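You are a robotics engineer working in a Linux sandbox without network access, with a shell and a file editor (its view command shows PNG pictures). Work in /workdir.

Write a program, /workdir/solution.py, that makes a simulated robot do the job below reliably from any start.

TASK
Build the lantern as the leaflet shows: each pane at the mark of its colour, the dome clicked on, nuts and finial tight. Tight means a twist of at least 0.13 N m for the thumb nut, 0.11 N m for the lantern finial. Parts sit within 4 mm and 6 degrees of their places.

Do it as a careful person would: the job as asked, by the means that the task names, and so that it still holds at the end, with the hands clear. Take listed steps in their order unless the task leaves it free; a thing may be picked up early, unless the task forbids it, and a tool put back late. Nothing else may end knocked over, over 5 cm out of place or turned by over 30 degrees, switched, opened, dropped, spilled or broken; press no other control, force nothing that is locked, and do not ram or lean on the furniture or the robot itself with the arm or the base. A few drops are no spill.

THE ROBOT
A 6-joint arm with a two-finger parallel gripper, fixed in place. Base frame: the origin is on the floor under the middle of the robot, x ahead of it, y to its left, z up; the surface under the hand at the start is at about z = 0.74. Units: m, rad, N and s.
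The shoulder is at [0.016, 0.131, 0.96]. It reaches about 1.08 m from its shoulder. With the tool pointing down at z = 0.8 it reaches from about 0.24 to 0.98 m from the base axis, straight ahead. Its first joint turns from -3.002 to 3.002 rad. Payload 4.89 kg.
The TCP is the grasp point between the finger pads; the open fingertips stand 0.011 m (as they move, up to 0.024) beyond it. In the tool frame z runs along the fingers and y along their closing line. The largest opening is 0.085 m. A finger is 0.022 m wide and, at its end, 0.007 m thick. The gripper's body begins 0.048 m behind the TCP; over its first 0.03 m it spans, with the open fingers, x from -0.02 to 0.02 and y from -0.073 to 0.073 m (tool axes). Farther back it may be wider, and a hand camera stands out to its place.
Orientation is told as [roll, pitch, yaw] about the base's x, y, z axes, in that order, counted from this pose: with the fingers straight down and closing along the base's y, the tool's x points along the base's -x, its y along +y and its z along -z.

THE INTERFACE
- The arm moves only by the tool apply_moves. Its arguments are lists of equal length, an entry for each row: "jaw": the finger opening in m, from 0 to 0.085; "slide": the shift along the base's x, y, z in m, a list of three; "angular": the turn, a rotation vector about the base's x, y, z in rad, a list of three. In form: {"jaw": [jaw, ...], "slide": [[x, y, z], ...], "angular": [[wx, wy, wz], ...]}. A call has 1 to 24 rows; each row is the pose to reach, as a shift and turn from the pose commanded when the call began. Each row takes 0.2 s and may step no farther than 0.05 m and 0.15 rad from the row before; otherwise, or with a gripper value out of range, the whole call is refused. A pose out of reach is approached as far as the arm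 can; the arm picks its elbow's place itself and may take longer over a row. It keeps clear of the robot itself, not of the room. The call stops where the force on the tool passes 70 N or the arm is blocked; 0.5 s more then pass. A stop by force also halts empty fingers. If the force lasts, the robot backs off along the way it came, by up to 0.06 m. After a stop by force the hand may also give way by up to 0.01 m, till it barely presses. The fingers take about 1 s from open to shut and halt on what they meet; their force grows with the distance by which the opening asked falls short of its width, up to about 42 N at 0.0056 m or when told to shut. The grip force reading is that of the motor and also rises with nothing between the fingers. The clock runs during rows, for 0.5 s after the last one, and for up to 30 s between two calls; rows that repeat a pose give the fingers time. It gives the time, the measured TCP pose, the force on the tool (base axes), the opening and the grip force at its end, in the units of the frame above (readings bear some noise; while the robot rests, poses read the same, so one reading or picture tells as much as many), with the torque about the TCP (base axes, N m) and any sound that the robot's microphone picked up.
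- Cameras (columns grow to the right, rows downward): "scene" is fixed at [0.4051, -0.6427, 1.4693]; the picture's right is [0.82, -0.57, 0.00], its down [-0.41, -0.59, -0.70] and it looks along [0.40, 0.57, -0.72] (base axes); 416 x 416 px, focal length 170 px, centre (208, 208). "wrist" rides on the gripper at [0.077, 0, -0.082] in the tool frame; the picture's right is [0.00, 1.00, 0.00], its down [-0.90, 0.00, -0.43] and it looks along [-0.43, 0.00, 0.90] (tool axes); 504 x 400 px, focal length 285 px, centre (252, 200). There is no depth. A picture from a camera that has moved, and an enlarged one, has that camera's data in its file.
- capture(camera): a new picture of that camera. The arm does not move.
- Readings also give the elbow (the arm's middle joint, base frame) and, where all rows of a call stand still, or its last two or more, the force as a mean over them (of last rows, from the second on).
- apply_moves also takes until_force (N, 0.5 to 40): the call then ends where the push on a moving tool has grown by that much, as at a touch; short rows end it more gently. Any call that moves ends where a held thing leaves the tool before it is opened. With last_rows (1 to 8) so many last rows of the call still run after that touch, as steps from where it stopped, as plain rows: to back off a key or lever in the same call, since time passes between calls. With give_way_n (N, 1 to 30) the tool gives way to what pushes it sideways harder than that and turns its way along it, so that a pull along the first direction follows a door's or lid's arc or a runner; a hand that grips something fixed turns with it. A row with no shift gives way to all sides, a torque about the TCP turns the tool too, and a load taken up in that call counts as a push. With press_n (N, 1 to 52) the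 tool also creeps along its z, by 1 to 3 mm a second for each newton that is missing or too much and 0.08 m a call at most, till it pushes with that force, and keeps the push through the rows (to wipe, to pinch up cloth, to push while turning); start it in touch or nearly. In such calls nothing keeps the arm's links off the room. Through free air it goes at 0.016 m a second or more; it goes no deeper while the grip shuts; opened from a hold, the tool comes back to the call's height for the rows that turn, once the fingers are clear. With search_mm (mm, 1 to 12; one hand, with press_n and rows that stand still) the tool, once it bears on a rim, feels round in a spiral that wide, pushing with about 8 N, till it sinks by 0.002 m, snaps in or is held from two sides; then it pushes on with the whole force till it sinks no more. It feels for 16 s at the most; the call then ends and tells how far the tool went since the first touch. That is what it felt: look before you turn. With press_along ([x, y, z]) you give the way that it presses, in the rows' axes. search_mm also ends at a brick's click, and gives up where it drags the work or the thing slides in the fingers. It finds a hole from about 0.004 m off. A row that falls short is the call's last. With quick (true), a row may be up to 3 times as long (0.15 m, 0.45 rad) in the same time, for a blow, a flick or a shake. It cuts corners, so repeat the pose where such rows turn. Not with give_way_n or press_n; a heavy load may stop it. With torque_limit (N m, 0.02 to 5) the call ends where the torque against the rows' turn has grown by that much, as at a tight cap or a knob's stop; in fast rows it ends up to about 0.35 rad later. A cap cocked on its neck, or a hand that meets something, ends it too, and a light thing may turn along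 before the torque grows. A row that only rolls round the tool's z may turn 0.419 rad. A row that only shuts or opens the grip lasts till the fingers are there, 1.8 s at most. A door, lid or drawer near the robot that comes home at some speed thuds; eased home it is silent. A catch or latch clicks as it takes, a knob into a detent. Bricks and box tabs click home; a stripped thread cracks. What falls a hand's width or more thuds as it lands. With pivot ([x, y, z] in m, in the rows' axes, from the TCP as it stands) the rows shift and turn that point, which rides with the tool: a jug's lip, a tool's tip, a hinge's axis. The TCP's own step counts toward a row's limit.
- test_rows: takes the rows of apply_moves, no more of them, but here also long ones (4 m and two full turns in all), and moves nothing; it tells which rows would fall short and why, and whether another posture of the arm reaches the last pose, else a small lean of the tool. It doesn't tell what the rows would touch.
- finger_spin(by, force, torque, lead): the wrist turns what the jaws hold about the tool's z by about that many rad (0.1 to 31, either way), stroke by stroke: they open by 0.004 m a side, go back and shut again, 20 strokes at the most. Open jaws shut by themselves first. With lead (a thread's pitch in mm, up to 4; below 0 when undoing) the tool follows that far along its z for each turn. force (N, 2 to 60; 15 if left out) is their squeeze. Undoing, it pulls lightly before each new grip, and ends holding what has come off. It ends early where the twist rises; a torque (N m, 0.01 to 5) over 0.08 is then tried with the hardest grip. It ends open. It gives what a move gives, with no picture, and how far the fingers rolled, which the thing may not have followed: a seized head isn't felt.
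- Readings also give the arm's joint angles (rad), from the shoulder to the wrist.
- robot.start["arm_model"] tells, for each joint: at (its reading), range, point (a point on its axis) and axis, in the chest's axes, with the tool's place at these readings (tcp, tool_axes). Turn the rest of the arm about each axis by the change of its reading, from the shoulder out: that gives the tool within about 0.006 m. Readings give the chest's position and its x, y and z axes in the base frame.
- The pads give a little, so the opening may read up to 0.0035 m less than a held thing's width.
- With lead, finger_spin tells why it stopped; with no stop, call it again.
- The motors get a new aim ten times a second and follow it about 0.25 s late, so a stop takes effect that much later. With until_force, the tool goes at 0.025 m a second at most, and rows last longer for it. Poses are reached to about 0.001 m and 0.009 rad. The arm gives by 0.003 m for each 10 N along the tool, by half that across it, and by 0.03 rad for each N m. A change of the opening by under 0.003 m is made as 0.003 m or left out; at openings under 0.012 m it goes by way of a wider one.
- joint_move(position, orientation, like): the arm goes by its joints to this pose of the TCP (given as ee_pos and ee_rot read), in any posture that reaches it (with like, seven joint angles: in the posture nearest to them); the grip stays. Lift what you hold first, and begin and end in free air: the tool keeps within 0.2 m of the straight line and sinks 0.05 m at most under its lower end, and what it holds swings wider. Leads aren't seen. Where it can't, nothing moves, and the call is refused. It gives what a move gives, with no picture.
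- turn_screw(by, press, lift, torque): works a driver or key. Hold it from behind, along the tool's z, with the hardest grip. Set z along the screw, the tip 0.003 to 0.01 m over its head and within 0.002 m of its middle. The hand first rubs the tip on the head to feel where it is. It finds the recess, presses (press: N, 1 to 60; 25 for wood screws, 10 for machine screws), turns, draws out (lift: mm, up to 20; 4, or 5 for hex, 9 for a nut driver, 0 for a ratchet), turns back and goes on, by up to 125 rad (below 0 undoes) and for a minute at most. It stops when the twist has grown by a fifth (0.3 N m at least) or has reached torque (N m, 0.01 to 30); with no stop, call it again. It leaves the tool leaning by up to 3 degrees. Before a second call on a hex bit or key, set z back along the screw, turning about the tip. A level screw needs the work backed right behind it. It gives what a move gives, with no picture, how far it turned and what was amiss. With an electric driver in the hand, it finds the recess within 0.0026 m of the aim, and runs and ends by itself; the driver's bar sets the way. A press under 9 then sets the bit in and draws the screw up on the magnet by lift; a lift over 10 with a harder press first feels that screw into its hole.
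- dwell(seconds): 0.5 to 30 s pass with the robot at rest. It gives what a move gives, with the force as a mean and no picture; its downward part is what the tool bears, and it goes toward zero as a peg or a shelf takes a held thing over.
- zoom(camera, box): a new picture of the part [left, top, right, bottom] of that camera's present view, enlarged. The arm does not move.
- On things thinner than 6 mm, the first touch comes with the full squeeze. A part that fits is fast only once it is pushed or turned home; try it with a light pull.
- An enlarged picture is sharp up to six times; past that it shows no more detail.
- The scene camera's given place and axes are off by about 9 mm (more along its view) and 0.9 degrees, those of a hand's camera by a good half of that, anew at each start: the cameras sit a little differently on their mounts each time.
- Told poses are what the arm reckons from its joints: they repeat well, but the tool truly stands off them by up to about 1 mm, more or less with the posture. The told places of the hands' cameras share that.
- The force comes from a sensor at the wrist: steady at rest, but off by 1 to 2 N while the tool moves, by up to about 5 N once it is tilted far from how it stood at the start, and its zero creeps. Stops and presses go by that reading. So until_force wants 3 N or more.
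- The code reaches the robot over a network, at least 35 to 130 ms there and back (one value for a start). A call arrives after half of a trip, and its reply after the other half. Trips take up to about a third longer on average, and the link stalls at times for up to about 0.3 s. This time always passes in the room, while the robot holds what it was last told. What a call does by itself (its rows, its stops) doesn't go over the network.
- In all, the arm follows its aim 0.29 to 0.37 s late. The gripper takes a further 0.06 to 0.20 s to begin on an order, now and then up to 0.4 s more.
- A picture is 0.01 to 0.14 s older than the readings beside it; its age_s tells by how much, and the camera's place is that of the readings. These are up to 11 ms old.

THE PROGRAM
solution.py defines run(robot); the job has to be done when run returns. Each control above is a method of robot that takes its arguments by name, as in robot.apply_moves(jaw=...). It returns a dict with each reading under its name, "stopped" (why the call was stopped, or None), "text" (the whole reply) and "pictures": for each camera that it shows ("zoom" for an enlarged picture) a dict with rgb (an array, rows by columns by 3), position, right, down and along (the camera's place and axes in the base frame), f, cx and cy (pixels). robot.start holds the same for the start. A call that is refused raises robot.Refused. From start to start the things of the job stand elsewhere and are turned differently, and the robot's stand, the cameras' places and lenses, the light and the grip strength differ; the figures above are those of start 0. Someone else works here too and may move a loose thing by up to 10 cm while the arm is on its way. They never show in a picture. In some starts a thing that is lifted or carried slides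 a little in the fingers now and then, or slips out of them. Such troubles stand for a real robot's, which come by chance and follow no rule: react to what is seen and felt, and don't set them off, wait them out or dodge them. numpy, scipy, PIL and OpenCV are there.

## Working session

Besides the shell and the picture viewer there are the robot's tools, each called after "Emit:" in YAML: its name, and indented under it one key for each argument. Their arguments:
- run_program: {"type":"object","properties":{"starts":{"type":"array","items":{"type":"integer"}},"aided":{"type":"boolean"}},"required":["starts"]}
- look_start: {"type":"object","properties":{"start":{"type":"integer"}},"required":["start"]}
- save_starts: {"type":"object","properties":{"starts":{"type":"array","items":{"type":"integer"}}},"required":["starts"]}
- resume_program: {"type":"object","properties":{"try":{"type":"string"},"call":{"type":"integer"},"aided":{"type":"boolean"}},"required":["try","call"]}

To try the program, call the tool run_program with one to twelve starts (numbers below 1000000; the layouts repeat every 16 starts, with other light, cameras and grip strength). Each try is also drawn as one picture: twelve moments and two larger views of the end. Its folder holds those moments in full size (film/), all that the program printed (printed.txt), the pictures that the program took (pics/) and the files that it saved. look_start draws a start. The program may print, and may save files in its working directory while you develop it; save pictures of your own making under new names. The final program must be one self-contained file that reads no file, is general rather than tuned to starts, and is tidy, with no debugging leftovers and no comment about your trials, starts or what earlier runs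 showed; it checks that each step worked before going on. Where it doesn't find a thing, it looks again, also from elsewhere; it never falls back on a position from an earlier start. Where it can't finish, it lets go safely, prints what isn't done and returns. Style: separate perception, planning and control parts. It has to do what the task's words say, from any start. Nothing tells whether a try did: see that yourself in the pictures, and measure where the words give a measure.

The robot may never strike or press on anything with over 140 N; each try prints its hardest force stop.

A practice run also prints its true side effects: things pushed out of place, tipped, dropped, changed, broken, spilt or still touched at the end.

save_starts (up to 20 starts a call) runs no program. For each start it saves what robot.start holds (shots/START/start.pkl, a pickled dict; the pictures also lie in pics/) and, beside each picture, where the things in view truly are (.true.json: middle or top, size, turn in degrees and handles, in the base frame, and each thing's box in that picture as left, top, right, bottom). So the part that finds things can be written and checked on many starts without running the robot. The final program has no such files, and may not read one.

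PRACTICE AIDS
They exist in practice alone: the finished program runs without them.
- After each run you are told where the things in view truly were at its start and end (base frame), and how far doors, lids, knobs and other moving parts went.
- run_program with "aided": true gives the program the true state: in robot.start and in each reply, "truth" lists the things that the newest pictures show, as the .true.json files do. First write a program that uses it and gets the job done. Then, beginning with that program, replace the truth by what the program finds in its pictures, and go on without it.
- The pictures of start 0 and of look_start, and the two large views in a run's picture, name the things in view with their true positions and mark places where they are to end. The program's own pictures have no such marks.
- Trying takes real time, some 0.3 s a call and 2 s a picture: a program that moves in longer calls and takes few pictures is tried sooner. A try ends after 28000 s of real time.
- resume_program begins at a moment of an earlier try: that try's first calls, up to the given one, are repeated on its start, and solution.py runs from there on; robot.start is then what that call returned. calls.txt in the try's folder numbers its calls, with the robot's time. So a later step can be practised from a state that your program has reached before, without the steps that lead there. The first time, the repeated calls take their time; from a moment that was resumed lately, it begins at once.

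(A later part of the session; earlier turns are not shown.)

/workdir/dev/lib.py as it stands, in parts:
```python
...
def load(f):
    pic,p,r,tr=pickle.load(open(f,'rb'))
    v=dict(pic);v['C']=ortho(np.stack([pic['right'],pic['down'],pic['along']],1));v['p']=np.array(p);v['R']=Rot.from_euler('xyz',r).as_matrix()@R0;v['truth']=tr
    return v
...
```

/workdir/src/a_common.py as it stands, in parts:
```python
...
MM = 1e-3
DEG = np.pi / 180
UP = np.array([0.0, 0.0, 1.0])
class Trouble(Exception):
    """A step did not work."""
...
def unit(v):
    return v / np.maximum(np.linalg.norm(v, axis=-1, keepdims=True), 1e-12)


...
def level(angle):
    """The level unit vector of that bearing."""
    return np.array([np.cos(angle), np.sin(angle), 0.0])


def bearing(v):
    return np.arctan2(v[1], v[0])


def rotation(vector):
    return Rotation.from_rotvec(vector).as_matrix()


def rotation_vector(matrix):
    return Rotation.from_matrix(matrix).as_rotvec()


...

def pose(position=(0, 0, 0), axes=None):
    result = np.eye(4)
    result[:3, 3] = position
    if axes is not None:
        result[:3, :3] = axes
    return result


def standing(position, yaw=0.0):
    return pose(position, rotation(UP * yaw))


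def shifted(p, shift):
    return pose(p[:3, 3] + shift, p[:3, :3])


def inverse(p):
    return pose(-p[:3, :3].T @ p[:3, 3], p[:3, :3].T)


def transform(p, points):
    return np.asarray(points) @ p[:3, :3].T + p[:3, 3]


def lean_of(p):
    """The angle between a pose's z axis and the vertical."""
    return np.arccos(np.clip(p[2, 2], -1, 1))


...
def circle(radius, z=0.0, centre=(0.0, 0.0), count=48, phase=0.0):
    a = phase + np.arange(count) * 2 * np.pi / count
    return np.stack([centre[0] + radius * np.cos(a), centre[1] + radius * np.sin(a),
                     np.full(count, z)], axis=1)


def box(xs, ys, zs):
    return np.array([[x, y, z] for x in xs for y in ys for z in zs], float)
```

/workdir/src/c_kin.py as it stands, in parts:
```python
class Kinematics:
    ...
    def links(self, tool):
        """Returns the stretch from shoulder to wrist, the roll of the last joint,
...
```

```bash
cd /workdir/src; cat > a_models.py <<'E'
# ======================================================================
# Models of the parts and of the hand
# ======================================================================

@dataclass(eq=False)
class Shape:
    """A part as a union of convex solids, with its origin in the middle of its foot."""
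    name: str
    finish: str
    solids: list
    windows: tuple = ()     # pairs of rims between which the background shows
    is_round: bool = True

    @cached_property
    def vertices(self):
        return np.vstack(self.solids)

    @cached_property
    def height(self):
        return self.vertices[:, 2].max()

    @cached_property
    def radius(self):
        return np.linalg.norm(self.vertices[:, :2], axis=1).max()


def turned(*pieces):
    """Solids of revolution, each from its (radius, height) pairs in mm."""
    return [np.vstack([circle(r * MM, z * MM) for r, z in piece]) for piece in pieces]


def slab(length_x, length_y, foot, top):
    return box((-length_x / 2, length_x / 2), (-length_y / 2, length_y / 2), (foot, top)) * MM


def disc(radius, foot, top, centre=(0, 0), count=48, phase=0.0):
    return np.vstack([circle(radius * MM, z * MM, centre, count, phase) for z in (foot, top)])


# The cage: side k faces k * 45 degrees; a post stands between each two sides,
# and every other post has a stud.
SIDE_COLOURS = ("red", "green", "yellow", "blue") * 2
FLOOR_HEIGHT = 20 * MM
POST_HEIGHT = 121 * MM
STUD_HEIGHT = 135 * MM
SLOT_RADIUS = 74.2 * MM
MARKS = ((63.8 * MM, 5.7 * MM, 16 * MM), (83.8 * MM, 3.2 * MM, 18 * MM))  # radius, half sizes
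POSTS = [80.4 * MM * level((22.5 + 45 * k) * DEG) for k in range(8)]
STUDS = POSTS[::2]
THREAD_PITCH_MM = 0.8

RACK_POCKETS = np.array([-108, -36, 36, 108]) * MM
RACK_FLOOR, RACK_HEIGHT = 8 * MM, 30 * MM
CROWN_PLATE, COLLAR_RADIUS = 3 * MM, 47.5 * MM
NECK_TOP = 96 * MM

CAGE = Shape("cage", "brass", [disc(95.8, 0, 20, count=8, phase=22.5 * DEG)]
             + [disc(10, 20, 121, post, 12) for post in POSTS]
             + [disc(2.5, 121, 135, stud, 12) for stud in STUDS], is_round=False)
CROWN = Shape("crown", "brass", [disc(77, 0, 3, count=96), disc(49.5, 3, 20, count=96)]
              + [disc(9 if k % 2 else 12, 0, 3, post, 32) for k, post in enumerate(POSTS)],
              windows=[np.split(disc(45.5, 0, 20, count=96), 2)]
              + [np.split(disc(3.1, 0, 3, stud, 24), 2) for stud in STUDS], is_round=False)
RACK = Shape("rack", "wood", [slab(56, 288, 0, 8), slab(19, 288, 8, 30)], is_round=False)
PANE = Shape("pane", "glass", [slab(4, 52, 0, 100)], is_round=False)
HOLDER = Shape("candle holder", "brass", turned(
    [(16.5, 0), (16.5, 11.5), (6, 18)], [(6, 18), (6, 40)], [(6, 40), (16, 45), (16, 68)]))
CANDLE = Shape("candle", "wax", turned([(10.2, 0), (10.2, 54), (3, 58)]))
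NUT = Shape("thumb nut", "brass", turned([(9.9, 0), (9.9, 12), (9, 18), (4, 23)]))
BEAD = Shape("bead", "green", turned([(9, 0), (14, 7), (14, 17), (9, 24)]))
FINIAL = Shape("finial", "brass", turned(
    [(9, 0), (12, 4), (12, 13), (6, 22)], [(6, 22), (0.8, 36)]))
DOME = Shape("dome", "brass", turned(
    [(53.5, 0), (53.5, 13)],
    [(53, 13), (57.5, 21), (59, 30), (56, 41), (47, 52), (33, 62), (19, 69)],
    [(19, 69), (11, 76)], [(11, 76), (11, 96)], [(2.4, 96), (2.4, 129)]))


@dataclass(eq=False)
class Thing:
    """One part and where it is."""
    shape: Shape
    pose: np.ndarray
    colour: str = None
    seat: "Thing" = None    # what carries it: a rack or the cage

    @property
    def position(self):
        return self.pose[:3, 3]

    @property
    def yaw(self):
        return bearing(self.pose[:3, 0])

    @property
    def upright(self):
        return lean_of(self.pose) < 20 * DEG

    @property
    def solids(self):
        return [transform(self.pose, solid) for solid in self.shape.solids]

    def __str__(self):
        return f"{self.colour} {self.shape.name}" if self.colour else self.shape.name


def pocket_pose(rack, index):
    return rack.pose @ pose([0, RACK_POCKETS[index], RACK_FLOOR])


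def slot_pose(cage, side):
    angle = side * 45 * DEG
    return cage.pose @ standing(SLOT_RADIUS * level(angle) + FLOOR_HEIGHT * UP, angle)


def lying(shape, point, direction):
    """The pose of a round part on its side, with its foot's middle above the point."""
    along = level(direction)
    axes = np.stack([-UP, np.cross(UP, along), along], axis=1)
    return pose(np.asarray(point) + shape.radius * UP, axes)


# The hand camera's nominal place in the tool frame; its axes are right, down, along.
CAMERA_MOUNT = pose([0.077, 0.0, -0.0808],
                    rotation([0, -25.49 * DEG, 0]) @ rotation(UP * 90 * DEG))
PAD_HALF_WIDTH = 11 * MM


def fingertip_depth(opening):
    """How far the fingertips stand beyond the TCP; they swing on links."""
    link = 57 * MM
    return 24 * MM - link + np.sqrt(link ** 2 - (opening / 2 - 6 * MM) ** 2)


def finger_solids(opening):
    """Pads, their backs and their links, in the tool frame."""
    y, tip = opening / 2 / MM, fingertip_depth(opening) / MM
    one_side = [
        box((-11, 11), (y, y + 7), (tip - 38, tip)),
        box((-8, 8), (y + 7, y + 14), (tip - 38, tip - 9)),
        np.vstack([box((-14, 14), (y, y + 20), [tip - 34]),
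                   box((-20, 20), (0.3 * y, 62 + 0.26 * y), [-50]),
                   box((-14, 14), [56 + 0.4 * y], [-33 - 0.25 * y])])]
    return [solid * [MM, side * MM, MM] for solid in one_side for side in (-1, 1)]


E
cat > b_view.py <<'E'
# ======================================================================
# Perception
# ======================================================================

def ramp(x, zero, one):
    return np.clip((x - zero) / (one - zero), 0, 1).astype(np.float32)


def sample(image, pixels):
    """Interpolated values of an image at an array of (column, row) places."""
    flat = np.clip(pixels.reshape(-1, 2) - 0.5, -9, 9999).astype(np.float32)
    count = len(flat)
    flat = np.vstack([flat, np.zeros((1000 - count % 1000, 2), np.float32)]).reshape(-1, 1000, 2)
    values = cv2.remap(image, flat, None, cv2.INTER_LINEAR, borderMode=cv2.BORDER_REPLICATE)
    return values.reshape((-1,) + image.shape[2:])[:count].reshape(pixels.shape[:-1] + image.shape[2:])


class Camera:
    """What is learnt about a camera: how it truly sits, and how blue it shows the table."""

    def __init__(self):
        self.correction = np.eye(4)
        self.table_blueness = 0.17


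class View:
    """One picture, with its geometry and its colour maps."""

    def __init__(self, picture, camera, opening=None):
        self.rgb = np.asarray(picture["rgb"], np.float32)
        self.f, self.centre = picture["f"], np.array([picture["cx"], picture["cy"]])
        u, _, vt = np.linalg.svd(np.stack([picture[k] for k in ("right", "down", "along")], axis=1))
        self.told = pose(picture["position"], u @ vt)
        self.size = np.array(self.rgb.shape[1::-1])
        self.camera, self.opening = camera, opening

    @property
    def pose(self):
        return self.told @ self.camera.correction

    @property
    def tool(self):
        return self.told @ inverse(CAMERA_MOUNT)

    def project(self, points, camera_pose=None):
        q = transform(inverse(self.pose if camera_pose is None else camera_pose), points)
        return self.centre + self.f * q[..., :2] / np.maximum(q[..., 2:], 5 * MM)

    def on_plane(self, pixels, z):
        rays = np.c_[(pixels - self.centre) / self.f, np.ones(len(pixels))] @ self.pose[:3, :3].T
        eye = self.pose[:3, 3]
        return eye + rays * ((z - eye[2]) / np.minimum(rays[:, 2:], -0.05))

    def scale(self, point):
        """Pixels per metre at that point."""
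        return self.f / max(transform(inverse(self.pose), point)[2], 0.02)

    def cover(self, solids, margin=0):
        """The mask of the pixels that these solids hide."""
        mask = np.zeros(self.rgb.shape[:2], np.uint8)
        for solid in solids:
            corners = np.clip(self.project(solid) - 0.5, -4000, 4000).round().astype(np.int32)
            cv2.fillConvexPoly(mask, cv2.convexHull(corners), 1)
        if margin:
            mask = cv2.distanceTransform(1 - mask, cv2.DIST_L2, 3) <= margin
        return mask.astype(np.float32)

    def clear(self, solids=(), finger_margin=2 * MM):
        """The mask of the pixels hidden neither by the fingers nor by these solids."""
        mask = 1 - self.cover(solids, 2)
        if self.opening is not None:
            fingers = [transform(self.tool, s) for s in finger_solids(self.opening)]
            mask *= 1 - self.cover(fingers, finger_margin * self.scale(self.tool[:3, 3]))
        mask[:3] = mask[-3:] = mask[:, :3] = mask[:, -3:] = 0
        return mask

    @cached_property
    def channels(self):
        return cv2.split(cv2.GaussianBlur(self.rgb, (0, 0), 0.8))

    @cached_property
    def blueness(self):
        r, g, b = self.channels
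        rest = np.maximum(r, g)
        return (b - rest) / (b + rest + 16)

    @cached_property
    def maps(self):
        """How much each pixel looks like the table, like a part and like each colour."""
        r, g, b = self.channels
        usual = self.camera.table_blueness
        warmth = (r - b) / (r + b + 16)
        hue = (g - b) / np.maximum(r - b, 1)    # 0 for red, 1 for yellow
        bluish = ramp(self.blueness, 0.25 * usual, 0.6 * usual)
        blue = ramp(self.blueness, 1.7 * usual, 2.1 * usual)
        green = ramp((g - r) / (g + r + 16), 0.05, 0.2) * ramp(self.blueness, 0.04, -0.02)
        warm = ramp(warmth, 0.0, 0.15)
        table = bluish * (1 - blue)
        return {
            "table": table, "part": 1 - table, "bluish": bluish, "blue": blue, "green": green,
            "red": ramp(warmth, 0.15, 0.3) * ramp(hue, 0.4, 0.25),
            "yellow": ramp(warmth, 0.25, 0.45) * ramp(hue, 0.55, 0.7) * (1 - green),
            "brass": warm * ramp(hue, 0.3, 0.45) * (1 - green),
            "wood": warm * (1 - green),
            "wax": (1 - bluish) * (1 - warm) * (1 - green) * ramp(g, 35, 60)}


@dataclass
class Edges:
    """Points on a model's edges as one view should show them."""
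    view: View
    points: np.ndarray      # in the base frame
    normals: np.ndarray     # outward, in the picture
    inner: np.ndarray       # map of what is expected inside the edge
    outer: np.ndarray       # and outside it

    def evidence(self, shifts, gap):
        """For each shift of the model, how many points have the expected two sides."""
        pixels = self.view.project(self.points + shifts[:, None])
        step = gap * self.normals
        return (sample(self.inner, pixels - step) * sample(self.outer, pixels + step)).sum(axis=1)

    def measure(self, reach):
        """The best edge along each normal: its pixel, and whether there is one."""
        expected = self.view.project(self.points)
        steps = np.arange(-np.ceil(reach) - 5, np.ceil(reach) + 5.1, 0.5)
        line = expected[:, None] + steps[:, None] * self.normals[:, None]
        along = self.normals[:, None, ::-1] * [1, -1]
        colours = sum(sample(self.view.rgb, line + k * along) for k in (-1, 0, 1)) / 3
        slope = 2 * np.linalg.norm(ndimage.gaussian_filter1d(colours, 2, axis=1, order=1), axis=2)
        inner, outer = (ndimage.uniform_filter1d(sample(m, line), 5, axis=1)
                        for m in (self.inner, self.outer))
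        support = inner[:, 4:-16] * outer[:, 16:-4]
        before, here, after = slope[:, 9:-11], slope[:, 10:-10], slope[:, 11:-9]
        offsets = steps[10:-10]
        is_edge = (here >= before) & (here > after) & (here > 2.5) & (support > 0.3)
        score = is_edge * support * np.sqrt(here) / (1 + (offsets / (reach + 1)) ** 2)
        best = (np.arange(len(score)), score.argmax(axis=1))
        bend = np.minimum(before[best] - 2 * here[best] + after[best], -1e-6)
        offset = offsets[best[1]] + np.clip(0.25 * (before[best] - after[best]) / bend, -0.5, 0.5)
        return expected + offset[:, None] * self.normals, is_edge[best]


class Contour:
    """The outline of a convex solid in a view."""

    def __init__(self, view, solid):
        pixels = view.project(solid)
        order = cv2.convexHull(pixels.astype(np.float32), returnPoints=False)[:, 0]
        self.corners, self.pixels = solid[order], pixels[order]
        sides = np.roll(self.pixels, -1, axis=0) - self.pixels
        self.lengths = np.linalg.norm(sides, axis=1) + 1e-9
        self.normals = unit(sides[:, ::-1] * [1, -1])

    def contains(self, pixels):
        return (pixels @ self.normals.T < (self.pixels * self.normals).sum(axis=1)).all(axis=1)

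    def samples(self, spacing):
        ends = np.cumsum(self.lengths)
        at = np.arange(spacing / 2, ends[-1], spacing)
        side = np.searchsorted(ends, at)
        left = ((ends[side] - at) / self.lengths[side])[:, None]
        following = np.roll(self.corners, -1, axis=0)
        return left * self.corners[side] + (1 - left) * following[side], self.normals[side]


def visible_edges(view, points, normals, clear, inner, outer):
    points, normals = np.vstack(points), np.vstack(normals)
    shown = sample(clear, view.project(points)) > 0.9
    return Edges(view, points[shown], normals[shown], view.maps[inner], view.maps[outer])


def outline_edges(view, shape, at, clear):
    """The silhouette of a shape against the table."""
    spacing = max(2.0, view.scale(at[:3, 3]) * max(shape.radius, shape.height / 2) / 30)
    contours = [Contour(view, transform(at, solid)) for solid in shape.solids]
    points, normals = [], []
    for contour in contours:
        p, n = contour.samples(spacing)
        outside = view.project(p) + 0.3 * n
        keep = ~np.any([other.contains(outside) for other in contours], axis=0)
        points.append(p[keep])
        normals.append(n[keep])
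    for rims in shape.windows:
        pair = [Contour(view, transform(at, rim)) for rim in rims]
        for contour, other in (pair, pair[::-1]):
            p, n = contour.samples(spacing)
            keep = other.contains(view.project(p))
            points.append(p[keep])
            normals.append(-n[keep])
    return [visible_edges(view, points, normals, clear, "part", "table")]


def mark_edges(view, at, clear):
    """The borders of the cage's marks; the yellow ones differ too little from brass."""
    result = []
    for colour, looks in (("red", "red"), ("green", "green"), ("blue", "bluish")):
        points, normals = [], []
        for side in np.flatnonzero(np.array(SIDE_COLOURS) == colour):
            for radius, half_x, half_y in MARKS:
                mark = box((radius - half_x, radius + half_x), (-half_y, half_y), [FLOOR_HEIGHT])
                mark = transform(at @ standing((0, 0, 0), side * 45 * DEG), mark)
                p, n = Contour(view, mark).samples(2.5 * MM * view.scale(mark[0]))
                points.append(p)
                normals.append(n)
        result.append(visible_edges(view, points, normals, clear, looks, "brass"))
    return result


def motion(twist):
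    return pose(twist[3:], rotation(twist[:3]))


def solve(residuals, x, spread, tolerance, weight):
    """Robust Gauss-Newton steps. spread is how far each unknown is expected to be from
    zero; an unknown with no spread stays fixed."""
    x, free = x.copy(), np.flatnonzero(spread)
    for _ in range(4):
        r = residuals(x)
        slopes = np.stack([(residuals(x + 1e-6 * np.eye(len(x))[k]) - r) / 1e-6 for k in free], 1)
        w = weight / (1 + (r / tolerance) ** 2) ** 2
        prior = 1 / spread[free] ** 2
        x[free] -= np.linalg.solve(slopes.T @ (w[:, None] * slopes) + np.diag(prior),
                                   slopes.T @ (w * r) + prior * x[free])
    return x


@dataclass
class Fit:
    pose: np.ndarray
    share: float    # of the model's visible edge points, those that the pictures bear out
    count: int      # and their number


def fit_edges(edges_at, start, spread, reach, frame=None):
    """Moves a model till its edges lie on those of the pictures.

    edges_at(pose) gives the model's Edges. spread holds the expected turns and shifts
    in frame (by default the base's axes at the model's origin). reach is how far the
    edges may be off at first."""
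    frame = pose(start[:3, 3]) if frame is None else frame
    twist, current, share, count = np.zeros(6), start, 0.0, 0
    for distance in np.geomspace(reach, 0.7 * MM, 4):
        matches, total = [], 0
        for edges in edges_at(current):
            total += len(edges.points)
            if len(edges.points):
                scale = edges.view.scale(current[:3, 3])
                pixels, found = edges.measure(max(2.0, distance * scale))
                matches.append((edges.view, transform(inverse(current), edges.points[found]),
                                pixels[found], edges.normals[found] / max(1.0, 0.4 * MM * scale),
                                min(distance * scale, distance / (0.4 * MM))))
        found = sum(len(match[1]) for match in matches)
        if found < 8:
            return Fit(start, 0.0, 0)

        def moved(x):
            return frame @ motion(x) @ inverse(frame) @ start

        def residuals(x):
            at = moved(x)
            return np.concatenate([((view.project(transform(at, points)) - pixels) * n).sum(axis=1)
                                   for view, points, pixels, n, _ in matches])

        tolerance = max(1.2, 0.7 * max(match[4] for match in matches))
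        twist = solve(residuals, twist, np.array(spread, float), tolerance, min(1.0, 80 / found))
        current, count = moved(twist), int((abs(residuals(twist)) < 1.2).sum())
        share = count / total
    return Fit(current, share, count)


def best_shift(edges, centre, radius, step, frame=np.eye(3)):
    """The shift within radius, along the frame's x and y, that the pictures bear out best,
    and the share of the edge points that do."""
    grid = np.arange(-round(radius / step), round(radius / step) + 1) * step
    shifts = np.array([(x, y, 0) for x in grid for y in grid]) @ frame.T
    edges = [e for e in edges if len(e.points)]
    if not edges:
        return np.zeros(3), 0.0
    votes = sum(e.evidence(shifts, max(1.5, 0.8 * step * e.view.scale(centre))) for e in edges)
    share = votes / sum(len(e.points) for e in edges)
    best = np.argmax(share - 0.02 * np.linalg.norm(shifts, axis=1) / max(radius, step))
    return shifts[best], share[best]


ON_TABLE = (0, 0, 10 * DEG, 0.02, 0.02, 0)


def fit_on_table(views, shape, guesses, radius, hidden_by=()):
    """Fits the best of these poses of a shape that rests on the table."""
    masks = [view.clear(hidden_by) for view in views]

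    def edges_at(at):
        return [e for view, clear in zip(views, masks) for e in outline_edges(view, shape, at, clear)]

    step = max(radius / 6, 1.5 * MM)
    tried = [(best_shift(edges_at(at), at[:3, 3], radius, step), at) for at in guesses]
    (shift, _), at = max(tried, key=lambda entry: entry[0][1])
    spread = np.array(ON_TABLE)
    if shape.is_round and lean_of(at) < 20 * DEG:
        spread[2] = 0
    return fit_edges(edges_at, shifted(at, shift), spread, 1.5 * step + MM)


def fit_cage(views, guesses, radius, hidden_by=()):
    """Fits the best of these poses of the cage by its marks. hidden_by holds solids
    that stay where they are; the cage's own posts are allowed for."""
    def edges_at(at, with_posts=True):
        posts = [transform(at, s) for s in CAGE.solids[1:]] if with_posts else []
        return [e for view in views for e in mark_edges(view, at, view.clear(posts + list(hidden_by)))]

    step = max(radius / 6, 1.5 * MM)
    tried = [(best_shift(edges_at(at), at[:3, 3], radius, step), at) for at in guesses]
    (shift, _), at = max(tried, key=lambda entry: entry[0][1])
    return fit_edges(edges_at, shifted(at, shift), ON_TABLE, 1.5 * step + MM)


def calibrate(camera, views, cage_pose):
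    """Finds how the hand camera truly sits, and the cage's pose with the table's height,
    from views of the cage from many sides. Returns the pose and each view's agreement."""
    matches = []
    for view in views:
        fit = fit_cage([view], [cage_pose @ standing((0, 0, 0), a * DEG) for a in (-3, 0, 3)], 0.02)
        clear = view.clear([transform(fit.pose, s) for s in CAGE.solids[1:]], 8 * MM)
        fit = fit_edges(lambda at: mark_edges(view, at, clear), fit.pose, [0.05] * 3 + [0.02] * 3, 2 * MM)
        parts = [(e.points, e.normals) + e.measure(2.5) for e in mark_edges(view, fit.pose, clear)
                 if len(e.points)]
        if fit.count >= 60:
            points, normals, pixels, found = (np.concatenate(p) for p in zip(*parts))
            matches.append((view, transform(inverse(fit.pose), points[found]), pixels[found], normals[found]))
    if len(matches) < len(views) - 1:
        raise Trouble("the cage's marks do not show")

    def cage_at(x):
        return pose(x[6:9]) @ cage_pose @ standing((0, 0, 0), x[9])

    def errors(x):
        return [((view.project(transform(cage_at(x), points), view.told @ motion(x[:6])) - pixels)
                 * normals).sum(axis=1) for view, points, pixels, normals in matches]

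    x, spread = np.zeros(10), np.array([0.01] * 3 + [4 * MM] * 3 + [0.02] * 3 + [0.1])
    for tolerance in (50, 10, 3):
        x = solve(lambda y: np.concatenate(errors(y)), x, spread, tolerance, 0.2)
    if max(np.percentile(abs(e), 70) / view.scale(cage_pose[:3, 3])
           for e, (view, *_) in zip(errors(x), matches)) > 0.8 * MM:
        raise Trouble("the views of the cage disagree")
    camera.correction = motion(x[:6])
    return cage_at(x)


E
cat > b_find.py <<'E'
class FloorMap:
    """The table from above: where it is bare, and where no view shows it."""

    CELL = 3 * MM
    REACH = 1.3

    def __init__(self, views, height):
        self.height = height
        axis = np.arange(-self.REACH, self.REACH, self.CELL)
        self.bare = np.zeros((len(axis), len(axis)), bool)
        self.shown = np.zeros(self.bare.shape, np.uint8)
        self.warm = np.zeros(self.bare.shape, np.float32)
        for view in views:
            corners = self.cells(view.on_plane(box((0, view.size[0]), (0, view.size[1]), [0])[:, :2], height))
            (x0, y0), (x1, y1) = np.clip([corners.min(axis=0), corners.max(axis=0)], 0, len(axis))
            if x0 == x1 or y0 == y1:
                continue
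            x, y = np.meshgrid(axis[x0:x1], axis[y0:y1], indexing="ij")
            pixels = view.project(np.stack([x, y, np.full(x.shape, height + 4 * MM)], axis=-1))
            shown = sample(view.clear(finger_margin=8 * MM), pixels) > 0.9
            self.shown[x0:x1, y0:y1] += shown
            self.bare[x0:x1, y0:y1] |= shown & (sample(view.maps["table"], pixels) > 0.6)
            self.warm[x0:x1, y0:y1] += shown * sample(view.maps["wood"], pixels)
        self.warm /= np.maximum(self.shown, 1)

    def cells(self, points):
        return np.round((np.asarray(points)[..., :2] + self.REACH) / self.CELL).astype(int)

    def point(self, cell):
        return np.r_[np.array(cell) * self.CELL - self.REACH, self.height]

    def at(self, grid, points):
        cells = np.clip(self.cells(points), 0, len(grid) - 1)
        return grid[cells[..., 0], cells[..., 1]]

    def footprint(self, solids, margin=0.0):
        mask = np.zeros(self.bare.shape, np.uint8)
        for solid in solids:
            cv2.fillConvexPoly(mask, cv2.convexHull(self.cells(solid)[:, ::-1].astype(np.int32)), 1)
        return self.distance_to(mask > 0) <= margin

    def distance_to(self, mask):
        return cv2.distanceTransform((~mask).astype(np.uint8), cv2.DIST_L2, 5) * self.CELL

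    @cached_property
    def top(self):
        """The table top: the hull of the largest bare patch."""
        patches, _ = ndimage.label(ndimage.binary_opening(self.bare, iterations=3))
        sizes = np.bincount(patches.ravel(), minlength=2)[1:]
        cells = np.argwhere(patches == 1 + sizes.argmax())
        return self.footprint([cells * self.CELL - self.REACH] if len(cells) else [])

    @cached_property
    def inside(self):
        """How far each cell is from the table's edge."""
        return self.distance_to(~self.top)

    @cached_property
    def covered(self):
        return (self.shown > 0) & ~self.bare & (self.inside > 0.01)

    def matches(self, shape, yaws, covered, count):
        """The poses at which a large shape's footprint best fits the covered cells."""
        rows, columns = np.nonzero(self.top)
        if not len(rows):
            return []
        window = np.s_[rows.min():rows.max(), columns.min():columns.max()]
        full = (covered * np.clip(0.5 + self.warm, 0, 1))[window].astype(np.float32)
        empty = (~covered)[window].astype(np.float32)
        half = int(shape.radius / self.CELL) + 6
        scores = []
        for yaw in yaws:
            kernel = np.zeros((2 * half + 1, 2 * half + 1), np.uint8)
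            for value, solids in ((1, shape.solids), (0, [rims[0] for rims in shape.windows])):
                for solid in solids:
                    cells = np.round(solid @ rotation(UP * yaw).T / self.CELL)[:, 1::-1] + half
                    cv2.fillConvexPoly(kernel, cv2.convexHull(cells.astype(np.int32)), value)
            core = cv2.erode(kernel, np.ones((3, 3))).astype(np.float32)
            rim = (cv2.dilate(kernel, np.ones((11, 11))) - cv2.dilate(kernel, np.ones((3, 3)))).astype(np.float32)
            scores.append(cv2.filter2D(full, -1, core / core.sum()) ** 3 * cv2.filter2D(empty, -1, rim / rim.sum()))
        best, turn = np.max(scores, axis=0), np.argmax(scores, axis=0)
        poses = []
        while len(poses) < count and best.max() > 0.2:
            x, y = np.unravel_index(best.argmax(), best.shape)
            poses.append(standing(self.point((x + rows.min(), y + columns.min())), yaws[turn[x, y]]))
            best[max(x - 15, 0):x + 15, max(y - 15, 0):y + 15] = 0
        return poses

    def blobs(self, covered):
        """The middles of the covered patches that may be small parts."""
        depth = ndimage.gaussian_filter(self.distance_to(~covered), 1)
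        peaks = (depth == ndimage.maximum_filter(depth, 9)) & (depth > 4 * MM) & (depth < 0.03)
        return [self.point(cell) for cell in np.argwhere(peaks)]


def views_of(views, point, count):
    """The views that show this point best: unhidden and from close above."""
    shown = [view for view in views if sample(view.clear(finger_margin=8 * MM), view.project(point)) > 0.9]
    return sorted(shown, key=lambda view: np.linalg.norm(view.pose[:3, 3] - point))[:count]


def finish_share(views, thing):
    """How much of a thing's silhouette has the colour of its material."""
    masks = [view.cover(thing.solids) * view.clear() for view in views]
    total = sum((mask * view.maps[thing.shape.finish]).sum() for view, mask in zip(views, masks))
    return total / max(sum(mask.sum() for mask in masks), 1)


def find_cage(views, floor):
    """The cage's pose, or None."""
    for guess in floor.matches(CAGE, np.arange(0, 45, 15) * DEG, floor.covered, 3):
        turns = [guess @ standing((0, 0, 0), a * DEG) for a in range(0, 180, 5)]
        fit = fit_cage(views_of(views, guess[:3, 3], 1), turns, 0.018)
        if fit.share > 0.4 and fit.count > 25:
            return fit.pose
    return None


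def pane_colour(views, at):
    """The colour of the pane at this pose, or None if there is none."""
    face = transform(at, box([0], np.linspace(-20, 20, 7), np.linspace(62, 92, 6)) * MM)
    votes = dict.fromkeys(("red", "green", "yellow", "blue", None), 0.0)
    for view in views:
        pixels = view.project(face)
        facing = abs(unit(view.pose[:3, 3] - face[0]) @ at[:3, 0])
        weight = (sample(view.clear(), pixels) > 0.9) * facing ** 2
        for colour in votes:
            votes[colour] += weight @ sample(view.maps[colour or "table"], pixels)
    return max(votes, key=votes.get) if max(votes.values()) > 0 else None


def fit_rack(views, guess, radius, hidden_by=()):
    """Fits a rack's outline, leaving out what its panes may hide."""
    panes = [transform(guess, slab(12, 290, 30, 112))]
    turns = [guess @ standing((0, 0, 0), a * DEG) for a in (-2, 0, 2)]
    return fit_on_table(views, RACK, turns, radius, panes + list(hidden_by))


def fit_crown(views, guess, radius, turns=(0, 45)):
    fits = [fit_on_table(views, CROWN, [guess @ standing((0, 0, 0), a * DEG)], radius) for a in turns]
    return max(fits, key=lambda fit: fit.share)


def identify(views, point, shapes, hidden_by=()):
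    """Which of these small parts stands or lies at the point: (thing, score)."""
    best = (None, 0.0)
    for shape in shapes:
        size = np.array([shape.radius, shape.height / 2])
        if finish_share(views, Thing(Shape("", shape.finish, [disc(6, 4, 16)]), pose(point))) < 0.35:
            continue
        on_side = [lying(shape, point - min(size) * level(a), a) for a in np.arange(0, 360, 20) * DEG]
        for guesses, radius in (([pose(point)], 9 * MM), (on_side, max(size[1] - size[0], 6 * MM))):
            fit = fit_on_table(views, shape, guesses, radius, hidden_by)
            thing = Thing(shape, fit.pose)
            score = fit.share * min(1.0, finish_share(views, thing) / 0.6)
            if not thing.upright and shape is not FINIAL:
                score -= 0.08
            if score > best[1]:
                best = (thing, score)
    return best


def find_things(views, floor, known, wanted):
    """Finds parts of the wanted shapes (a list, with repeats) among what the known
    things leave unexplained."""
    found = []

    def solids():
        return [solid for thing in known + found for solid in thing.solids]

    def unexplained():
        return floor.covered & ~floor.footprint(solids(), 6 * MM)

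    for shape, yaws in ((CROWN, range(0, 45, 5)), (DOME, [0]), (RACK, range(0, 180, 3))):
        for _ in range(wanted.count(shape)):
            for guess in floor.matches(shape, np.array(yaws) * DEG, unexplained(), 3):
                near = views_of(views, guess[:3, 3], 4)
                fit = (fit_rack(near, guess, 0.012) if shape is RACK else
                       fit_crown(near, guess, 0.012) if shape is CROWN else
                       fit_on_table(near, shape, [guess], 0.012))
                if fit.share > 0.4:
                    found.append(Thing(shape, fit.pose))
                    break
    for rack in [thing for thing in found if thing.shape is RACK]:
        for index in range(len(RACK_POCKETS)):
            at = pocket_pose(rack, index)
            colour = pane_colour(views, at)
            if colour:
                found.append(Thing(PANE, at, colour, rack))

    small = [shape for shape in (HOLDER, CANDLE, NUT, BEAD, FINIAL) if shape in wanted]
    tall = solids()
    guesses = [identify(views_of(views, point, 3), point, small, tall) for point in floor.blobs(unexplained())]
    for thing, score in sorted(guesses, key=lambda guess: -guess[1]):
        if score > 0.4:
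            have = sum(other.shape is thing.shape for other in found)
            apart = all(np.linalg.norm((other.position - thing.position)[:2]) > 0.02 for other in found)
            if apart and have < wanted.count(thing.shape):
                found.append(thing)
    return found


E
cat > ../dev/replay.py <<'E'
import pickle,sys,time,glob,os
exec(''.join(open('/workdir/src/'+f).read() for f in os.environ.get('SRC','a_common.py a_models.py b_view.py b_find.py c_kin.py').split()))
np.set_printoptions(precision=4,suppress=True,linewidth=170)
def readlog(run):
    out=[];f=open(f'/workdir/runs/{run}/log.pkl','rb')
    while True:
        try: out.append(pickle.load(f))
        except Exception: return out
def getviews(log,cam):
    V=[];w=0.085
    for n,name,kw,r in log:
        if name=='note': continue
        w=r.get('width',w)
        if name in('capture','zoom') and kw['camera']=='wrist':
            v=View(r['pictures']['zoom' if name=='zoom' else 'wrist'],cam,w);v.n=n;v.name=name;V.append(v)
    return V
def truths(log):
    T={}
    for n,name,kw,r in log:
        if name=='note': continue
        for t in r.get('truth') or []: T[(t['name'],tuple(t['centre']))]=t
    return list(T.values())
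def draw(view,edges,sc=1,reach=3,gamma=1.3):
    im=(255*(view.rgb/255)**(1/gamma)).astype(np.uint8);im=cv2.resize(im,None,fx=sc,fy=sc,interpolation=cv2.INTER_CUBIC)
    for e in edges:
        if e.view is not view or not len(e.points): continue
        px,ok=e.measure(reach);ex=view.project(e.points)
        for p,o,x in zip(px,ok,ex):
            cv2.circle(im,tuple((x*sc-.5).round().astype(int).tolist()),1,(255,255,255) if o else (255,0,255),-1)
            if o and np.linalg.norm(p-x)>1.2: cv2.circle(im,tuple((p*sc-.5).round().astype(int).tolist()),1,(255,0,0),-1)
    return im
def show(ims,cols,name='v'):
    H=max(i.shape[0] for i in ims);W=max(i.shape[1] for i in ims)
    ims=[np.pad(i,((0,H-i.shape[0]),(0,W-i.shape[1]),(0,0))) for i in ims]
    while len(ims)%cols: ims.append(ims[0]*0)
    cv2.imwrite(f'/workdir/dev/{name}.png',np.vstack([np.hstack(ims[i:i+cols]) for i in range(0,len(ims),cols)])[:,:,::-1])
E
cat > ../dev/t_find.py <<'E'
from replay import *
ims=[]
for run in sys.argv[1:]:
    log=readlog(run);cam=Camera();V=getviews(log,cam);S=[v for v in V if v.name=='capture'];Z=[v for v in V if v.name=='zoom'][:7]
    t0=time.time();floor=FloorMap(S,0.74);c=find_cage(S,floor);t1=time.time()
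    c=calibrate(cam,Z,c);t2=time.time()
    print(run,c[:3,3],np.degrees(bearing(c[:3,0])).round(2),rotation_vector(cam.correction[:3,:3]),cam.correction[:3,3])
    floor=FloorMap(S,c[2,3]);cage=Thing(CAGE,c)
    F=find_things(S,floor,[cage],[CROWN,DOME,RACK,RACK,HOLDER,CANDLE,BEAD,FINIAL]+[NUT]*4);t3=time.time()
    T=truths(log);o=[]
    for f in F:
        mid=transform(f.pose,[0,0,f.shape.height/2]);t=min(T,key=lambda t:np.linalg.norm(t['centre']-mid));e=np.linalg.norm((t['centre']-mid)[:2])*1000
        o.append(f"{f.colour or f.shape.name}{'' if f.upright else '(L)'}:{e:.0f}" if e<20 else f'{f}?')
    print('  ',len(F),' '.join(o),'t %.1f %.1f %.1f'%(t1-t0,t2-t1,t3-t2))
    im=np.zeros(floor.bare.shape+(3,),np.uint8);im[floor.bare]=(40,70,130);im[floor.covered]=(200,160,40);im[(floor.shown>0)&~floor.bare&~floor.covered]=80
    for f in F+[cage]:
        for s in f.solids: cv2.polylines(im,[cv2.convexHull(floor.cells(s)[:,::-1].astype(np.int32))],True,(255,0,0))
    ims.append(im[360:860,230:830][::-1,::-1].copy()[::1,::1])
show([cv2.resize(i,None,fx=.75,fy=.75,interpolation=cv2.INTER_AREA) for i in ims],4)
E
cd ../dev; python3 t_find.py $(cd ../runs; ls -d 008_*)
```

```text
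008_start0 [0.722  0.359  0.7408] 92.03 [-0.0002  0.0005  0.0062] [0.0019 0.0019 0.0001]
   18 crown:0 dome:1 rack:1 rack:2 yellow:0 red:1 green:0 green:2 red:2 yellow:2 thumb nut:0 thumb nut:0 bead:1 thumb nut:1 thumb nut:1 candle holder:0 finial(L):1 candle? t 0.5 0.7 8.7
008_start11 [0.6366 0.3849 0.7382] 81.91 [0.0038 0.0018 0.0035] [-0.0017  0.003   0.0052]
   19 crown:1 dome:1 rack:1 rack:1 green:1 red:1 blue:1 yellow:1 yellow:1 red:1 green:1 bead:1 candle holder:1 thumb nut:1 finial(L):1 thumb nut:1 thumb nut:1 thumb nut:1 candle? t 0.4 0.6 12.5
008_start12 [0.3494 0.5582 0.7399] 51.07 [0.0066 0.0102 0.005 ] [0.0013 0.0115 0.0079]
   19 crown:0 dome:1 rack:0 rack:0 yellow:0 red:0 yellow:1 green:1 green:0 red:0 yellow:1 blue:0 candle:0 bead:0 finial(L):1 thumb nut:0 thumb nut:0 thumb nut:1 thumb nut:1 t 0.5 0.6 8.6
008_start15 [0.7612 0.449  0.74  ] 89.52 [-0.0018 -0.0046 -0.0078] [ 0.0004 -0.006  -0.005 ]
   17 crown:1 dome:2 rack:2 rack:2 yellow:1 blue:1 red:2 yellow:2 red:2 green:2 candle holder:1 thumb nut:0 thumb nut:1 thumb nut:1 thumb nut:1 bead:1 finial(L):1 t 0.4 0.7 15.8
008_start2 [0.3781 0.4471 0.7399] 129.52 [-0.0004 -0.0087 -0.0043] [-0.0045  0.0035  0.0059]
   20 crown:1 dome:1 rack:0 rack:2 yellow:0 blue:0 red:1 green:0 green:2 red:3 yellow:2 blue:3 candle:1 bead:1 thumb nut:0 thumb nut:0 thumb nut:1 thumb nut:0 finial(L):1 candle holder:1 t 0.5 0.6 9.3
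008_start4 [0.5538 0.2588 0.7386] 93.27 [ 0.0117 -0.0059 -0.0023] [ 0.0011 -0.0029  0.0049]
   19 crown:2 dome:1 rack:2 rack:3 yellow:2 blue:2 red:2 green:2 green:3 red:3 yellow:3 blue:4 bead:2 candle holder:2 thumb nut:2 thumb nut:2 thumb nut:2 thumb nut:2 finial(L):2 t 0.4 0.7 5.7Traceback (most recent call last):
  File "/workdir/dev/t_find.py", line 6, in <module>
    c=calibrate(cam,Z,c);t2=time.time()
  File "<string>", line 577, in calibrate
ValueError: matmul: Input operand 0 does not have enough dimensions (has 0, gufunc core with signature (n?,k),(k,m?)->(n?,m?) requires 1)
```

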